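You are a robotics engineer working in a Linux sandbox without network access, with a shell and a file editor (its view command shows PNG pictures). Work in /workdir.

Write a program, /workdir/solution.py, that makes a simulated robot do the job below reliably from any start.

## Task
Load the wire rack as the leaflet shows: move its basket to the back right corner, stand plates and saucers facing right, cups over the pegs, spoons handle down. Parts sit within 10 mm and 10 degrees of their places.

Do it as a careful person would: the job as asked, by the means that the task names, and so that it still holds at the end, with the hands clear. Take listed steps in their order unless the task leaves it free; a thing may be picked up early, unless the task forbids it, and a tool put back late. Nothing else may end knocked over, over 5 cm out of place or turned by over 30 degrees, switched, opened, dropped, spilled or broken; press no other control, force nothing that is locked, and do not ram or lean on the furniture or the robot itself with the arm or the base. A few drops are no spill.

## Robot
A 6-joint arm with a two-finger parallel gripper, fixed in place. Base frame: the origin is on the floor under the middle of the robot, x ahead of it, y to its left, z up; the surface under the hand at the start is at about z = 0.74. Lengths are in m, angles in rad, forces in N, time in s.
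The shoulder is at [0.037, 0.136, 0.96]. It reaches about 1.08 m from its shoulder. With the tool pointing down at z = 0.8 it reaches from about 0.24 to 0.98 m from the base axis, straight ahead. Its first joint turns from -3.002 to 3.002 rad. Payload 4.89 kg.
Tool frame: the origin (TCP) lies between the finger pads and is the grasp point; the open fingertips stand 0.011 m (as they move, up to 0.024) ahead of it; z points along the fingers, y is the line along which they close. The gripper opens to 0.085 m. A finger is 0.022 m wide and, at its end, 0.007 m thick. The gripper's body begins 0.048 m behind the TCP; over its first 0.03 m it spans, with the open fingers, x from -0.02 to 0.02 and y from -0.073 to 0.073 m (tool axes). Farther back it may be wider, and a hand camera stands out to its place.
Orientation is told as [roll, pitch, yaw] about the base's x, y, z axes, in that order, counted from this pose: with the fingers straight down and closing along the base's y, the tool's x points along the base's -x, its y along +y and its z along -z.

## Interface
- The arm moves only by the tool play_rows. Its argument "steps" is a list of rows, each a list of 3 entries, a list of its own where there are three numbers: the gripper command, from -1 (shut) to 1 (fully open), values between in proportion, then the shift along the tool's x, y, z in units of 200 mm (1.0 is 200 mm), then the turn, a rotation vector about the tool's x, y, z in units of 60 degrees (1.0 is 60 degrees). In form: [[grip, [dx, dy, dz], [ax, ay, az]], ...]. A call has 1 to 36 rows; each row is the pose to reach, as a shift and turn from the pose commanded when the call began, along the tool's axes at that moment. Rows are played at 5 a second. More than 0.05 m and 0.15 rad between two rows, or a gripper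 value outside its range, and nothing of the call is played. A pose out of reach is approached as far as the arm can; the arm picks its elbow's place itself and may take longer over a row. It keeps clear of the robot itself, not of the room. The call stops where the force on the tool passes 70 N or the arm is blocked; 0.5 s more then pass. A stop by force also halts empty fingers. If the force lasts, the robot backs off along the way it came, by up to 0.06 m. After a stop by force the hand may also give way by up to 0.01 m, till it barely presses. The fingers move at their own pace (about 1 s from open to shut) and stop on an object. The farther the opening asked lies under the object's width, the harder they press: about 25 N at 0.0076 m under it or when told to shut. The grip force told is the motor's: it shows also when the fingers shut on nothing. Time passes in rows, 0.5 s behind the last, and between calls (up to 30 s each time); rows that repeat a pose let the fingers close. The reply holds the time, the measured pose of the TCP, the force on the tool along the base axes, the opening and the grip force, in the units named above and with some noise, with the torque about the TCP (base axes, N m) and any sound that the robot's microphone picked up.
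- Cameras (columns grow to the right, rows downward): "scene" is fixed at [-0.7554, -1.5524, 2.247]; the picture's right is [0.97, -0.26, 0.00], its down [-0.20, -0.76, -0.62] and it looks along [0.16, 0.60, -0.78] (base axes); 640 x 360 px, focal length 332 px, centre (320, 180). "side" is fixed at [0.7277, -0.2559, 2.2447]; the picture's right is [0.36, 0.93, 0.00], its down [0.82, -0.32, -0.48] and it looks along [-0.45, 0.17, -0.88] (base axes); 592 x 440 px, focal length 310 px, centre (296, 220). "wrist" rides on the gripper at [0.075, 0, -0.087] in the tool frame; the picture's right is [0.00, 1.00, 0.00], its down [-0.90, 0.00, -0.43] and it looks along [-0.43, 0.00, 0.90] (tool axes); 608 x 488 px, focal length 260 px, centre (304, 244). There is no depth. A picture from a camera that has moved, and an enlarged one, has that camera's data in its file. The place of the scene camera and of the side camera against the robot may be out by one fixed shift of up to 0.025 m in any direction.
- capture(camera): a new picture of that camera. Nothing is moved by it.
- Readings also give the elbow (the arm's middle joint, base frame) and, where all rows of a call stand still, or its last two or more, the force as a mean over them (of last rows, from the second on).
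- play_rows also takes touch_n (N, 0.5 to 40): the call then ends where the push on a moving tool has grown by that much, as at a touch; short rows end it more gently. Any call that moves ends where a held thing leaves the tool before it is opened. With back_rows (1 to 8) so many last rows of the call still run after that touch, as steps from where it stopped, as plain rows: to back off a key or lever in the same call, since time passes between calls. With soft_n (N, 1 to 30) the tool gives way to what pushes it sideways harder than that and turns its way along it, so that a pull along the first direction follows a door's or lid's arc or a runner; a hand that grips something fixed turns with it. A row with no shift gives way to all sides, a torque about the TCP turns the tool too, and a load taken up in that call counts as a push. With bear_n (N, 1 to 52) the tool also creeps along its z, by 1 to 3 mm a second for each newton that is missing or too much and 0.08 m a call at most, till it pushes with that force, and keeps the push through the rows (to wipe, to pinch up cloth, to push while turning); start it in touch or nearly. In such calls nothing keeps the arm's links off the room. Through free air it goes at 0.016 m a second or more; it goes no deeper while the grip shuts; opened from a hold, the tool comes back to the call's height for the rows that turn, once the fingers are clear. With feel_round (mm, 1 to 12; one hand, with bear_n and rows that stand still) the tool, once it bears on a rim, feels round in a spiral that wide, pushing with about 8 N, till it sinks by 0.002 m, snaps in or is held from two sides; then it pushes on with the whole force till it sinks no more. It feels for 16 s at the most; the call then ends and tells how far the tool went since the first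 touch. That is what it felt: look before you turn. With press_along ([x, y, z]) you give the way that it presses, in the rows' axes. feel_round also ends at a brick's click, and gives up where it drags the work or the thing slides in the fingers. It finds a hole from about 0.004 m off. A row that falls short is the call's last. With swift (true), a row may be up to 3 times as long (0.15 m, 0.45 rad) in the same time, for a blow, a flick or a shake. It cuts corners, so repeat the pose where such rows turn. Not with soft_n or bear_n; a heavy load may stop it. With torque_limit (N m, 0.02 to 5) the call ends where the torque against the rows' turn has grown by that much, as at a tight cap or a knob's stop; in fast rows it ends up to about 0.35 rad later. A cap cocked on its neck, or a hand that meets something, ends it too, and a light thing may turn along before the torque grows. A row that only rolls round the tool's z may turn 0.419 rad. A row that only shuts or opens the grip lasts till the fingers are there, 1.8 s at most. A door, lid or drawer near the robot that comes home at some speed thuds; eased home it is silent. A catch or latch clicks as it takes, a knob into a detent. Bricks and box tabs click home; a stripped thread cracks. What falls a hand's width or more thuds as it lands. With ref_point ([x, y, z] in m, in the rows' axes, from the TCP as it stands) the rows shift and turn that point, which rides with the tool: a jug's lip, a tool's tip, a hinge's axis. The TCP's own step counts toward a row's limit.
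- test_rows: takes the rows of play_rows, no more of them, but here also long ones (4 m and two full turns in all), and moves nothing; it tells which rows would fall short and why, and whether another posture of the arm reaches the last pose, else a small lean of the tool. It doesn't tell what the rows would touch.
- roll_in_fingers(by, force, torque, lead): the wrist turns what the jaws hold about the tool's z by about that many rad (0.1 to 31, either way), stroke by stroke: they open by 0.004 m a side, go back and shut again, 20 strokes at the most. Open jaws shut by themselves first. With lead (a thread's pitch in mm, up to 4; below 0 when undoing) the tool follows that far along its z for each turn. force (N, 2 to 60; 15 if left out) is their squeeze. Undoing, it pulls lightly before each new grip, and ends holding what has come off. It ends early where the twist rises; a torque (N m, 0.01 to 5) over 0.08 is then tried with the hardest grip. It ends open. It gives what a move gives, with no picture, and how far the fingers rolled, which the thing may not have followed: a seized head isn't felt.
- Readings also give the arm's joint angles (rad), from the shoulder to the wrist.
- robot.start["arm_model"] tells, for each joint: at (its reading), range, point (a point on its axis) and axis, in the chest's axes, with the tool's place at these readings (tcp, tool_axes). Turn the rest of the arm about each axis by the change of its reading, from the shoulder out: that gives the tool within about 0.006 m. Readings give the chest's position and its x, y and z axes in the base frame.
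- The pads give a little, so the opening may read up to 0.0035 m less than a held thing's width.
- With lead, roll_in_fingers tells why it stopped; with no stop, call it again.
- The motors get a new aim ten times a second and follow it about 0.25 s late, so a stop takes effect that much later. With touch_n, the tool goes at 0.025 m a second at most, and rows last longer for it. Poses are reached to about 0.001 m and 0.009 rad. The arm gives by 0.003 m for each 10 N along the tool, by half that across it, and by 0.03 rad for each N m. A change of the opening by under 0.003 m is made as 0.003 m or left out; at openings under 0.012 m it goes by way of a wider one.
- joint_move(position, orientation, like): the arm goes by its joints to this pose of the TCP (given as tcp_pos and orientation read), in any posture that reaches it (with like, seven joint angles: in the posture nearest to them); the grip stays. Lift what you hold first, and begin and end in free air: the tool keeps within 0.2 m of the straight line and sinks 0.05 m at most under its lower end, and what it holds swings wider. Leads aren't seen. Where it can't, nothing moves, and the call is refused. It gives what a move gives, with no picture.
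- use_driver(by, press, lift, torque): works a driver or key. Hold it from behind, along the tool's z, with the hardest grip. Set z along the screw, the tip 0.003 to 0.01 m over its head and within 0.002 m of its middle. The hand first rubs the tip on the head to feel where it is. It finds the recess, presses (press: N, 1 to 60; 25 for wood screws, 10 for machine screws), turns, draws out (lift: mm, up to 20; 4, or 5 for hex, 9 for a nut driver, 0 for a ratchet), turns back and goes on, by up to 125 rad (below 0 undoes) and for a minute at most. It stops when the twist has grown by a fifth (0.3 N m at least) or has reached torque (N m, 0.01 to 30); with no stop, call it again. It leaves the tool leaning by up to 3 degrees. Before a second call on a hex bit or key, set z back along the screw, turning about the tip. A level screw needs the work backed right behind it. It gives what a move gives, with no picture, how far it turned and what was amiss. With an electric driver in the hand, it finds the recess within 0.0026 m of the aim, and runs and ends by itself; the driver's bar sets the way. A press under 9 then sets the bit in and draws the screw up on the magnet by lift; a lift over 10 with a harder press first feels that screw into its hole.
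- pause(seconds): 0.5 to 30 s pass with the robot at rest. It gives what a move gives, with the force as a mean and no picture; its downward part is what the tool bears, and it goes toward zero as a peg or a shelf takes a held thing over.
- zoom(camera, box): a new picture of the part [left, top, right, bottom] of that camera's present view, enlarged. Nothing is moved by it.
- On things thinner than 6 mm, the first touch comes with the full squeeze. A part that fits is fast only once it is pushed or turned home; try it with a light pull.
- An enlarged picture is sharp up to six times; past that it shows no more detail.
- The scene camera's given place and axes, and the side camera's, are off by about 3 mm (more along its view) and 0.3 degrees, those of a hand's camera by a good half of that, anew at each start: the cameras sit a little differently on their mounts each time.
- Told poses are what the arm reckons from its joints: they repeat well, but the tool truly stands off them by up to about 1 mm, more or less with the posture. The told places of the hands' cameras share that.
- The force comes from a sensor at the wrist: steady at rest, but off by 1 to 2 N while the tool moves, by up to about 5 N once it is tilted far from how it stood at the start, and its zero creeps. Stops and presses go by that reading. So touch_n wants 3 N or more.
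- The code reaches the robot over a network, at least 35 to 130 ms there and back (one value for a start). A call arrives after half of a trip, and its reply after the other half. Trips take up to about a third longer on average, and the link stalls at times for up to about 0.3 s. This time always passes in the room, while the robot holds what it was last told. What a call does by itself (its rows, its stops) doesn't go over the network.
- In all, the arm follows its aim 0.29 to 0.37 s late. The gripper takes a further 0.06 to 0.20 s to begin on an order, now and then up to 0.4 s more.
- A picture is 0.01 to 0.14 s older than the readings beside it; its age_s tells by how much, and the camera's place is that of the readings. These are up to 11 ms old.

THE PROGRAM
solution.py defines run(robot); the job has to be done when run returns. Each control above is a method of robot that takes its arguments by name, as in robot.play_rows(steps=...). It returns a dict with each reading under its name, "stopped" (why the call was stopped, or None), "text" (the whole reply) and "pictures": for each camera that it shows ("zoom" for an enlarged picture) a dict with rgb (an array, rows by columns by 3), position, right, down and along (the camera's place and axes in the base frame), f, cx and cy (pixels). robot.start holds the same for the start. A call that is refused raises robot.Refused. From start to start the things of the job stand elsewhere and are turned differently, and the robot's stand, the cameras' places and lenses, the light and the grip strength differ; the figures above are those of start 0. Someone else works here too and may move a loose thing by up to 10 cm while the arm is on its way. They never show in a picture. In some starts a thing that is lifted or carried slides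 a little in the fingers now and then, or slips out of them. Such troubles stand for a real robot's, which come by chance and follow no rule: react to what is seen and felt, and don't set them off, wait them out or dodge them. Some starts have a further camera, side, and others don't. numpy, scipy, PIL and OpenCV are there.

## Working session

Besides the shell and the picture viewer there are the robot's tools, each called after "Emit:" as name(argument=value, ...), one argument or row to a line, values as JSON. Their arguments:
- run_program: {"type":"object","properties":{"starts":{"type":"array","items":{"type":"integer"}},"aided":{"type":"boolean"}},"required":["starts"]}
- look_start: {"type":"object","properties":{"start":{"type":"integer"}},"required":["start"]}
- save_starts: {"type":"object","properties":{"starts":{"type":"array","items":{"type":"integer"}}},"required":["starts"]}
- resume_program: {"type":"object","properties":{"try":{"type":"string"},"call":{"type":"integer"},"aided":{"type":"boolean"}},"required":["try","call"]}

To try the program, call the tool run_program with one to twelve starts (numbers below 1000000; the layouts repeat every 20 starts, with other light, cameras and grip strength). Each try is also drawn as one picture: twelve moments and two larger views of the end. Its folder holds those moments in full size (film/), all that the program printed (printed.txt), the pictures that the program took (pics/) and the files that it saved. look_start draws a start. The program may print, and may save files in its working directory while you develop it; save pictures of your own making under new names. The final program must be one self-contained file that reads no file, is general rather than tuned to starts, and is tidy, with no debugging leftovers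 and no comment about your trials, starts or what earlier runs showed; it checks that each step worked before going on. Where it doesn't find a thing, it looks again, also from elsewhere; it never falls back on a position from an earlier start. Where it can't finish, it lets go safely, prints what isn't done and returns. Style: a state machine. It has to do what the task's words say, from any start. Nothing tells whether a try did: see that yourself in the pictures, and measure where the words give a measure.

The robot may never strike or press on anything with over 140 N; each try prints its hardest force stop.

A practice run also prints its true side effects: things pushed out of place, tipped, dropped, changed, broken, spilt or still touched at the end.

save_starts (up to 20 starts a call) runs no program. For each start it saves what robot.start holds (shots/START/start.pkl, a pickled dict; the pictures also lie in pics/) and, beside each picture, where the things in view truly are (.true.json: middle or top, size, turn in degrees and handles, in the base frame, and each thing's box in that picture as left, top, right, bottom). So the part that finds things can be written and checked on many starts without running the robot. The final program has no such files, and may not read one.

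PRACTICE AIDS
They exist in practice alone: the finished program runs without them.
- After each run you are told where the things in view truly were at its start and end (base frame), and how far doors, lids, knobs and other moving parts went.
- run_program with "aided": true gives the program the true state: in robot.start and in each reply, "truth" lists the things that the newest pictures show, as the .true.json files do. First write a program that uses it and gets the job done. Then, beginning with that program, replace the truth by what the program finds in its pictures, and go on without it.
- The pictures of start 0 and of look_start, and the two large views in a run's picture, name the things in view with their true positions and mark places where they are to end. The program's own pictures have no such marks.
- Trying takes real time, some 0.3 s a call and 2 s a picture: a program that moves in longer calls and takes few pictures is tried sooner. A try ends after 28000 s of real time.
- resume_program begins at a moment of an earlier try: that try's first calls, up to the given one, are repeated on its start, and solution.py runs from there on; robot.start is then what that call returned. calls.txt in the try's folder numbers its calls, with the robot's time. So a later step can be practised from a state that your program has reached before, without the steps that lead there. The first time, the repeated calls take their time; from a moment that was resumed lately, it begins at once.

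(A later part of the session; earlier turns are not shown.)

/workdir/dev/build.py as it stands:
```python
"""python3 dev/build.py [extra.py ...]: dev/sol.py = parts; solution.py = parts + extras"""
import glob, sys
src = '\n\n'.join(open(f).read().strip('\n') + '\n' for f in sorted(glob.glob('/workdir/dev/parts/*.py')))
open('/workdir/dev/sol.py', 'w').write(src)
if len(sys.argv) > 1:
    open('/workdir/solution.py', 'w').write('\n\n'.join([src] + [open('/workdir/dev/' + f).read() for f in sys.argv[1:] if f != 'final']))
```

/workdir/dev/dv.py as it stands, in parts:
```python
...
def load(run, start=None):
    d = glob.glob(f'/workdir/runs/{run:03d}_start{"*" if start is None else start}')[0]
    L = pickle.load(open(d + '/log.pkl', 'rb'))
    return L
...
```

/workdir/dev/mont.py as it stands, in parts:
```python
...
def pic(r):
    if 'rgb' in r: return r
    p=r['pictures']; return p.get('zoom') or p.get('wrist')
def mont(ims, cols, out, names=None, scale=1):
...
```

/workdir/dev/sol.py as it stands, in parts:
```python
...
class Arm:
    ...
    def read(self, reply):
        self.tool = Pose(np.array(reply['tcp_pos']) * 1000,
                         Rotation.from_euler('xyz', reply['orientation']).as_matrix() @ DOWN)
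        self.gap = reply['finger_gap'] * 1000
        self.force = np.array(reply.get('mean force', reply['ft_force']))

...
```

View /tmp/m.png

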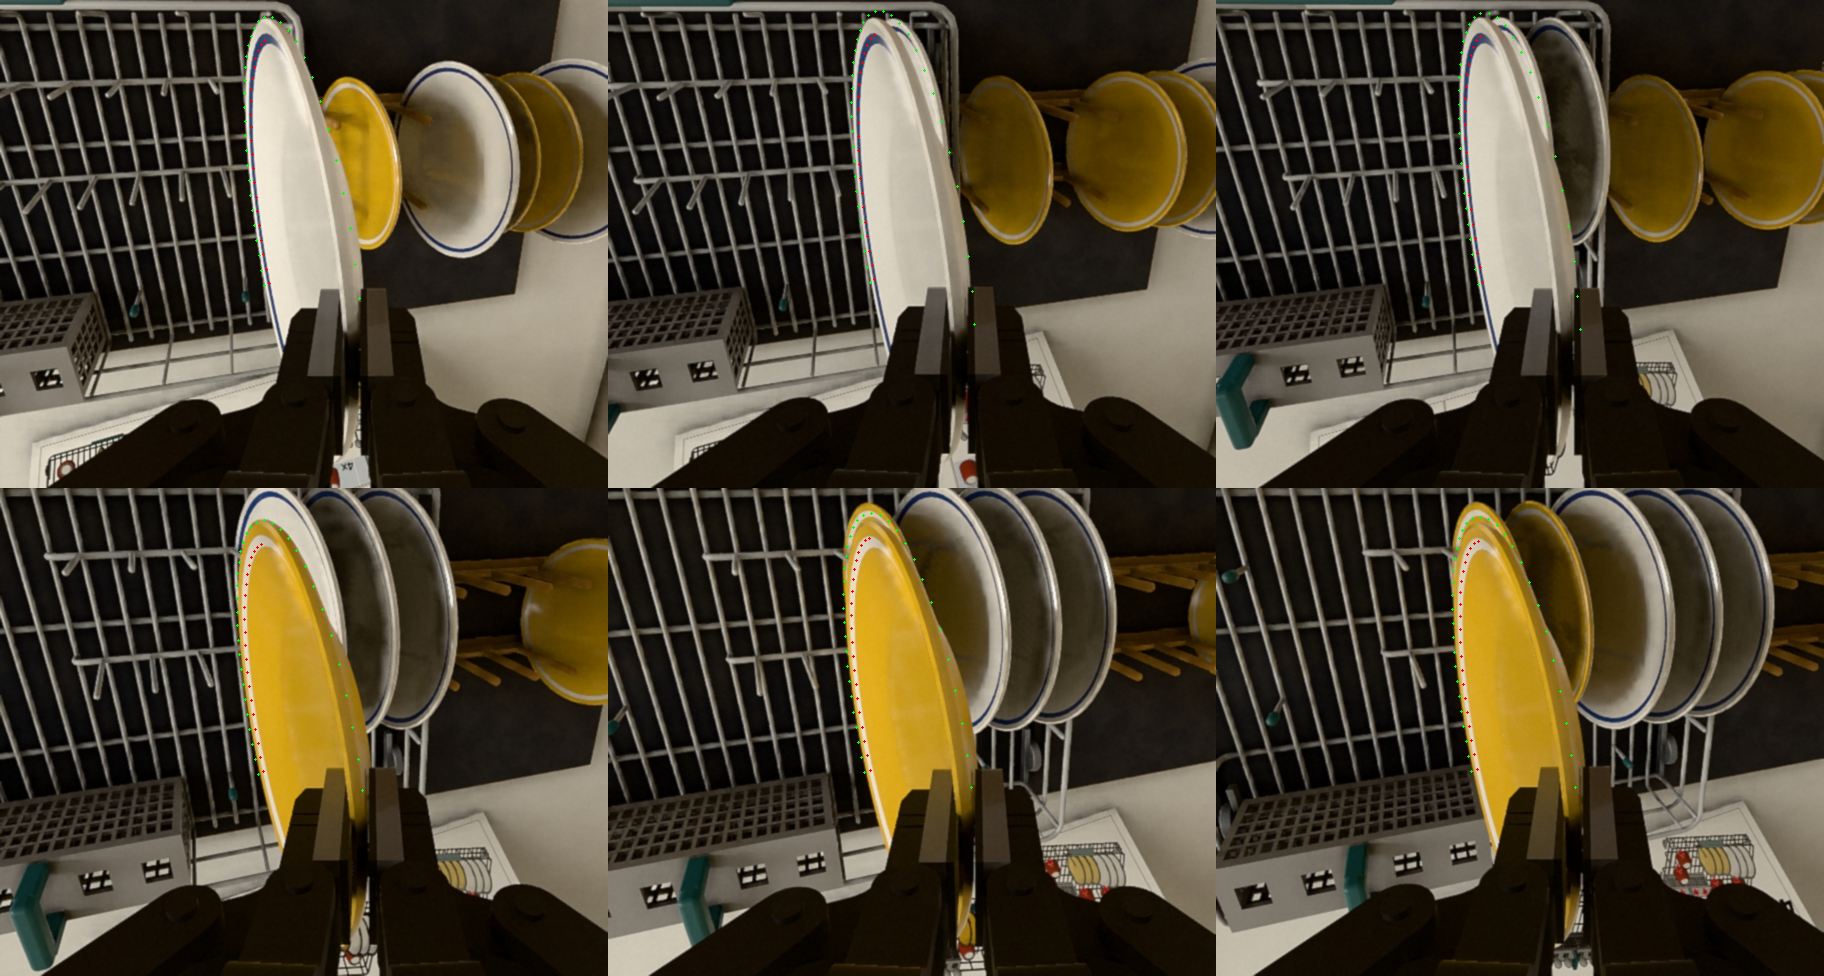

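```bash
cd /workdir; cat runs/013_start11/printed.txt | cut -c1-200 | head -60; ls runs/013_start11; sed -n 1,200p dev/aided.py | head -120
```

```text
calls.txt
film
film.png
hist.pkl
log.txt
pics
printed.txt
shots.pkl
solution.py
class Job:
    def __init__(s, robot, rack, yaw=0):
        s.a = Arm(robot); s.o = np.array([rack[0], rack[1], 0]); s.K = rz(yaw); s.D = s.K @ R0
    def W(s, X, Y, z): return s.o + s.K @ [X / 1e3, Y / 1e3, z / 1e3]
    def up(s, z=1.0): return np.array([s.a.p[0], s.a.p[1], z])
    def near(s, truth, name, p):
        c = [t for t in truth if name in t['name']]
        return min(c, key=lambda t: np.linalg.norm(np.array(t['centre']) - p)) if c else None
    def show(s, tag, name, p):
        tr = s.a.snap(tag)['truth']; t = s.near(tr, name, p)
        for q in tr:
            if 'wire rack' in q['name']: s.o = np.array([*q['centre'][:2], 0]) + s.K @ [0.003, 0, 0]
        if t: print('   ', tag, name, ((s.K.T @ (np.array(t['centre']) - s.o)) * 1e3).round(), 'yaw', t['yaw'], 'tilt', t['tilt'])
        return t
    def basket(s):
        a = s.a
        a.move(s.up(1.05), (s.W(-58, 57, 1050), s.D), s.W(-58, 57, 960), gap=0.035)
        t = s.show('b0', 'basket', s.W(-58, 57, 844)); c = np.array(t['centre'])
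        a.move(c + [0, 0, .1], (c + [0, 0, .052], s.D), step=0.02)
        a.move(gap=0, hold=2); a.log('basket grip')
        a.move(s.up(1.0), s.W(104, -85, 1000), s.W(104, -85, 975), step=0.03)
        s.show('b1', 'basket', a.p)
        a.move((s.W(104, -85, 912), s.D), step=0.015)
        a.move((s.W(104, -85, 885), s.D), step=0.005, touch_n=4); a.log('basket down')
        a.move(gap=0.035); a.move(s.up(0.98))
        s.show('b2', 'basket', a.p)
    def dish(s, Y0, k):
        a = s.a; big = k < 3; Rr = 0.075 if big else 0.065; wall = 21 if big else 25; name = 'plate' if big else 'saucer'
        def frame(lean): return s.K @ rx(-lean)
        def tool(c, lean):
            F = frame(lean); top = c + F @ [0, -0.0065, Rr]; R = F @ rx(wall) @ R0
            return top + R[:, 2] * (-0.001), R
        c = s.W(-30, Y0, 845 if big else 835)
        p, R = tool(c, 16)
        a.move(s.up(1.02), (np.array([p[0], p[1], 1.02]), R), p - R[:, 2] * 0.05, gap=0.024)
        t = s.show(f'd{k}a', name, c); c = np.array(t['centre']); lean = 90 - t['tilt']
        p, R = tool(c, lean)
        a.move((p - R[:, 2] * 0.04, R), p, step=0.015); a.log('at dish')
        a.move(gap=0, hold=2); a.log('dish grip')
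        s.show(f'd{k}b', name, c)
        up = frame(10)[:, 2]
        a.move(p + up * 0.05, step=0.01); a.log('dish lift')
        Y = 148.4 - 31 * k - 15.5
        zc = 861 if big else 850
        goal = s.W(-58, Y + 0.09 * (zc - 794.5) + 0.5, zc)
        q, Q = tool(goal, 7); along = frame(5)[:, 2]
        hi = 1.11 if big else 1.09
        a.move(p + up * 0.1, np.array([*(p + up * 0.1)[:2], hi]), (q + along * (hi - q[2]), Q), q + along * 0.1, step=0.03)
        s.show(f'd{k}c', name, goal + along * .1)
        print('    want', ((s.K.T @ (goal + along * .1 - s.o)) * 1e3).round())
        a.move((q + along * 0.1, Q), q + along * 0.012, step=0.012); a.log('dish in')
        a.move(q - along * 0.012, step=0.004, touch_n=3); a.log('dish down')
        s.show(f'd{k}d', name, goal)
        foot = s.W(-58, Y - 6, 795); T = s.K @ rx(-5) @ s.K.T
        a.move((foot + T @ (a.p - foot) + [0, 0, .001], T @ a.R), rstep=0.03); a.log('dish lean')
        a.move(gap=0.022, hold=1); a.log('open')
        a.move(a.p - a.R[:, 2] * 0.06, step=0.02)
        s.show(f'd{k}e', name, goal)
    def cup(s, X0, Y0, X1, Y1, yaw0, yaw1, k):
        a = s.a
        c = s.W(X0, Y0, 792); R = s.K @ rz(yaw0) @ R0
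        a.move(s.up(1.0), (s.W(X0, Y0, 1000), R), s.W(X0, Y0, 900), gap=0.07)
        t = s.show(f'c{k}a', 'cup', c); c = np.array(t['centre'])
        a.move((c + [0, 0, 0.07], R), c + [0, 0, 0.016], step=0.015); a.log('at cup')
        a.move(gap=0.0, hold=2); a.log('cup grip')
        s.show(f'c{k}b', 'cup', c)
        Q = s.K @ rz(yaw1) @ R0
        a.move(s.up(0.86), step=0.012)
        a.move(s.up(0.99), (s.W(X1, Y1, 990), Q), s.W(X1, Y1, 900), step=0.03)
        s.show(f'c{k}c', 'cup', a.p)
        a.move((s.W(X1, Y1, 840), Q), step=0.012)
        a.move((s.W(X1, Y1, 815), Q), step=0.004, touch_n=3); a.log('cup down')
        s.show(f'c{k}d', 'cup', a.p)
        a.move(gap=0.062, hold=1); a.log('open')
        a.move(s.up(0.93), step=0.02)
        s.show(f'c{k}e', 'cup', s.W(X1, Y1, 812))
    def spoon(s, Y0, Y1, yaw, k):
        a = s.a; al = 55
        c = s.W(-87, Y0, 773); R = s.K @ ry(90 - al) @ R0
        a.move(s.up(1.0), (s.W(-30, Y0, 1000), R), c - R[:, 2] * 0.08, gap=0.018)
        t = s.show(f's{k}a', 'spoon', c); c = np.array(t['centre']); c[2] = 0.775
        cross = c + s.K @ [0.008, 0, 0]
        p = cross - R[:, 2] * (0.024 - 0.004)
        a.move((p - R[:, 2] * 0.04, R), p, step=0.012); a.log('at spoon')
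        a.move(gap=0.0, hold=2); a.log('spoon grip')
        s.show(f's{k}b', 'spoon', c)
        tip = R.T @ (c + s.K @ [-0.0665, 0, 0] - p)
        a.move(s.up(0.83), step=0.012)
        Q = s.K @ rz(yaw) @ ry(-al) @ R0
        def at(z): return (s.W(104, Y1, z) - Q @ tip, Q)
        a.move(s.up(1.02), (np.array([*at(0)[0][:2], 1.03]), Q), at(930), step=0.03)
        s.show(f's{k}c', 'spoon', s.W(104, Y1, 996))
        a.move(at(875), step=0.015)
        s.show(f's{k}d', 'spoon', s.W(104, Y1, 940))
        a.move(at(803), step=0.005, touch_n=3); a.log('spoon in')
        s.show(f's{k}e', 'spoon', s.W(104, Y1, 870))
        a.move(gap=0.014, hold=1); a.log('open')
        s.show(f's{k}f', 'spoon', s.W(104, Y1, 860))
        back = s.K @ rz(yaw) @ [-1, 0, 0]
        a.move(a.p + back * 0.015, step=0.005)
        s.show(f's{k}g', 'spoon', s.W(104, Y1, 850))
        V = s.K @ rz(90) @ R0
        a.move(s.up(0.97), (s.W(104, Y1, 970), V), gap=0.04)
        s.show(f's{k}h', 'spoon', s.W(104, Y1, 850))
        a.move((s.W(104, Y1, 915), V), step=0.012)
        a.move(gap=0, hold=2); a.log('regrip')
        s.show(f's{k}i', 'spoon', s.W(104, Y1, 850))
        a.move((s.W(104, Y1, 945), V), step=0.012)
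        V2 = s.K @ rz(-90) @ R0
        a.move((s.W(104, Y1, 945), s.D), (s.W(104, Y1, 945), V2))
        a.move((s.W(104, Y1, 905), V2), step=0.005, touch_n=3); a.log('set')
        s.show(f's{k}j', 'spoon', s.W(104, Y1, 850))
        a.move(gap=0.03, hold=1)
        a.move(s.up(0.98), step=0.02)
        s.show(f's{k}k', 'spoon', s.W(104, Y1, 850))
```

```bash
cd /workdir; grep -n -A14 "d2a" runs/013_start11/log.txt | cut -c1-220 | head -40; grep -n -A10 "d3a" runs/013_start11/log.txt | cut -c1-220 | head -30;  grep -n -A14 "d5a" runs/013_start11/log.txt | cut -c1-220 | head -20; grep -h -i "left the tool" runs/01[13]*/log.txt | cut -c1-250
```

```text
32:    d2a plate [-30. 399. 845.] yaw -90.0 tilt 74
33-at dish t 64.0 p [0.6084, 0.6484, 0.9193] F [0.6, 0.5, 0.1] gap 0.0248 0.1 
34-dish grip t 66.0 p [0.6084, 0.6484, 0.9195] F [0.2, 0.65, 0.25] gap 0.004 31.4 
35-    d2b plate [-30. 399. 845.] yaw -90.0 tilt 75
36-dish lift t 68.0 p [0.6073, 0.6565, 0.9693] F [0.5, -0.3, -2.4] gap 0.004 31.7 
37-    d2c plate [-58. 115. 860.] yaw -87.0 tilt 78
38-    want [-58.  86. 961.]
39-dish in t 78.6 p [0.5816, 0.3176, 0.9562] F [-0.5, 7.4, 15.7] gap 0.0152 34.8 
40-dish down t 79.7 p [0.5816, 0.3193, 0.9573] F [2.1, 8.0, 1.7] gap 0.0144 35.3 touch
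41-    d2d plate [-58.  93. 862.] yaw 89.0 tilt 102
42-dish lean t 81.0 p [0.5817, 0.3323, 0.9553] F [0.7, 6.2, 0.8] gap 0.0136 34.6 
43-open t 82.8 p [0.582, 0.332, 0.9552] F [0.9, 1.96, -0.03] gap 0.022 0.1 
44-    d2e plate [-58.  93. 862.] yaw 89.0 tilt 102
45-    d3a saucer [-30. 225. 835.] yaw -90.0 tilt 74
46-at dish t 87.8 p [0.6084, 0.4702, 0.8997] F [0.8, 0.3, 0.8] gap 0.0252 0.1 
45:    d3a saucer [-30. 225. 835.] yaw -90.0 tilt 74
46-at dish t 87.8 p [0.6084, 0.4702, 0.8997] F [0.8, 0.3, 0.8] gap 0.0252 0.1 
47-dish grip t 89.8 p [0.6084, 0.4699, 0.8999] F [0.71, -0.41, 0.97] gap 0.0044 31.6 
48-    d3b saucer [-30. 225. 835.] yaw -90.0 tilt 75
49-dish lift t 91.7 p [0.6076, 0.4793, 0.9492] F [1.3, -1.8, -1.8] gap 0.004 31.6 
50-    d3c saucer [-58.  59. 937.] yaw -77.0 tilt 85
51-    want [-58.  54. 950.]
52-dish in t 98.2 p [0.58, 0.2822, 0.9281] F [0.7, 0.7, 0.7] gap 0.004 31.4 
53-dish down t 99.3 p [0.5799, 0.2821, 0.9281] F [1.4, 1.4, 1.1] gap 0.004 31.4 touch
54-    d3d saucer [-58.  52. 850.] yaw -78.0 tilt 85
55-dish lean t 100.7 p [0.5805, 0.2918, 0.9288] F [0.9, -5.3, 1.5] gap 0.0044 31.6 
STOP stopped in row 3: the held thing left the tool; the commanded pose is now the measured one
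STOP stopped in row 3: the held thing left the tool; the commanded pose is now the measured one
STOP 114.0 stopped in row 5: the held thing left the tool; the commanded pose is now the measured one
STOP 182.1 stopped in row 5: the held thing left the tool; the commanded pose is now the measured one
```

```bash
cd /workdir; cat > /tmp/a.py <<'E'
exec(open('/workdir/dev/dv.py').read())
S=pickle.load(open('runs/013_start11/shots.pkl','rb'))
print(type(S), list(S)[:3] if isinstance(S,dict) else type(S[0]))
it=S.items() if isinstance(S,dict) else S
d=dict(it)
ims=[pic(d[k])['rgb'] for k in ('d2b','d2c','d2d','d3b','d3c','d3d')]
for k in ('d2c','d3c'): print([(t['name'],t['centre'],t['yaw'],t['tilt']) for t in d[k]['truth'] if 'plate' in t['name'] or 'saucer' in t['name']], d[k]['finger_gap'], d[k]['tcp_pos'])
mont(ims,3,'/tmp/m.png')
E
python3 /tmp/a.py; cat dev/mont.py | head -20
```

```text
<class 'dict'> ['top', 'end']
import sys, pickle, numpy as np
from PIL import Image, ImageDraw
def pic(r):
    if 'rgb' in r: return r
    p=r['pictures']; return p.get('zoom') or p.get('wrist')
def mont(ims, cols, out, names=None, scale=1):
    w=max(i.shape[1] for i in ims); h=max(i.shape[0] for i in ims)
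    rows=(len(ims)+cols-1)//cols
    M=Image.new('RGB',(w*cols,h*rows))
    for k,i in enumerate(ims):
        M.paste(Image.fromarray(np.ascontiguousarray(i)),((k%cols)*w,(k//cols)*h))
        if names: ImageDraw.Draw(M).text(((k%cols)*w+3,(k//cols)*h+3),names[k],fill=(0,255,0))
    if scale!=1: M=M.resize((int(M.width*scale),int(M.height*scale)),Image.LANCZOS)
    M.save(out)
if __name__=='__main__':
    s=pickle.load(open(sys.argv[1],'rb'))
    cols=int(sys.argv[2]); names=sys.argv[3:] or list(s)
    ims=[pic(s[n.rstrip('!')])['rgb'] for n in names]
    ims=[i[::-1,::-1] if n.endswith('!') else i for i,n in zip(ims,names)]
    mont(ims,cols,'/tmp/m.png',names)Traceback (most recent call last):
  File "/tmp/a.py", line 6, in <module>
    ims=[pic(d[k])['rgb'] for k in ('d2b','d2c','d2d','d3b','d3c','d3d')]
             ~^^^
KeyError: 'd2b'
```

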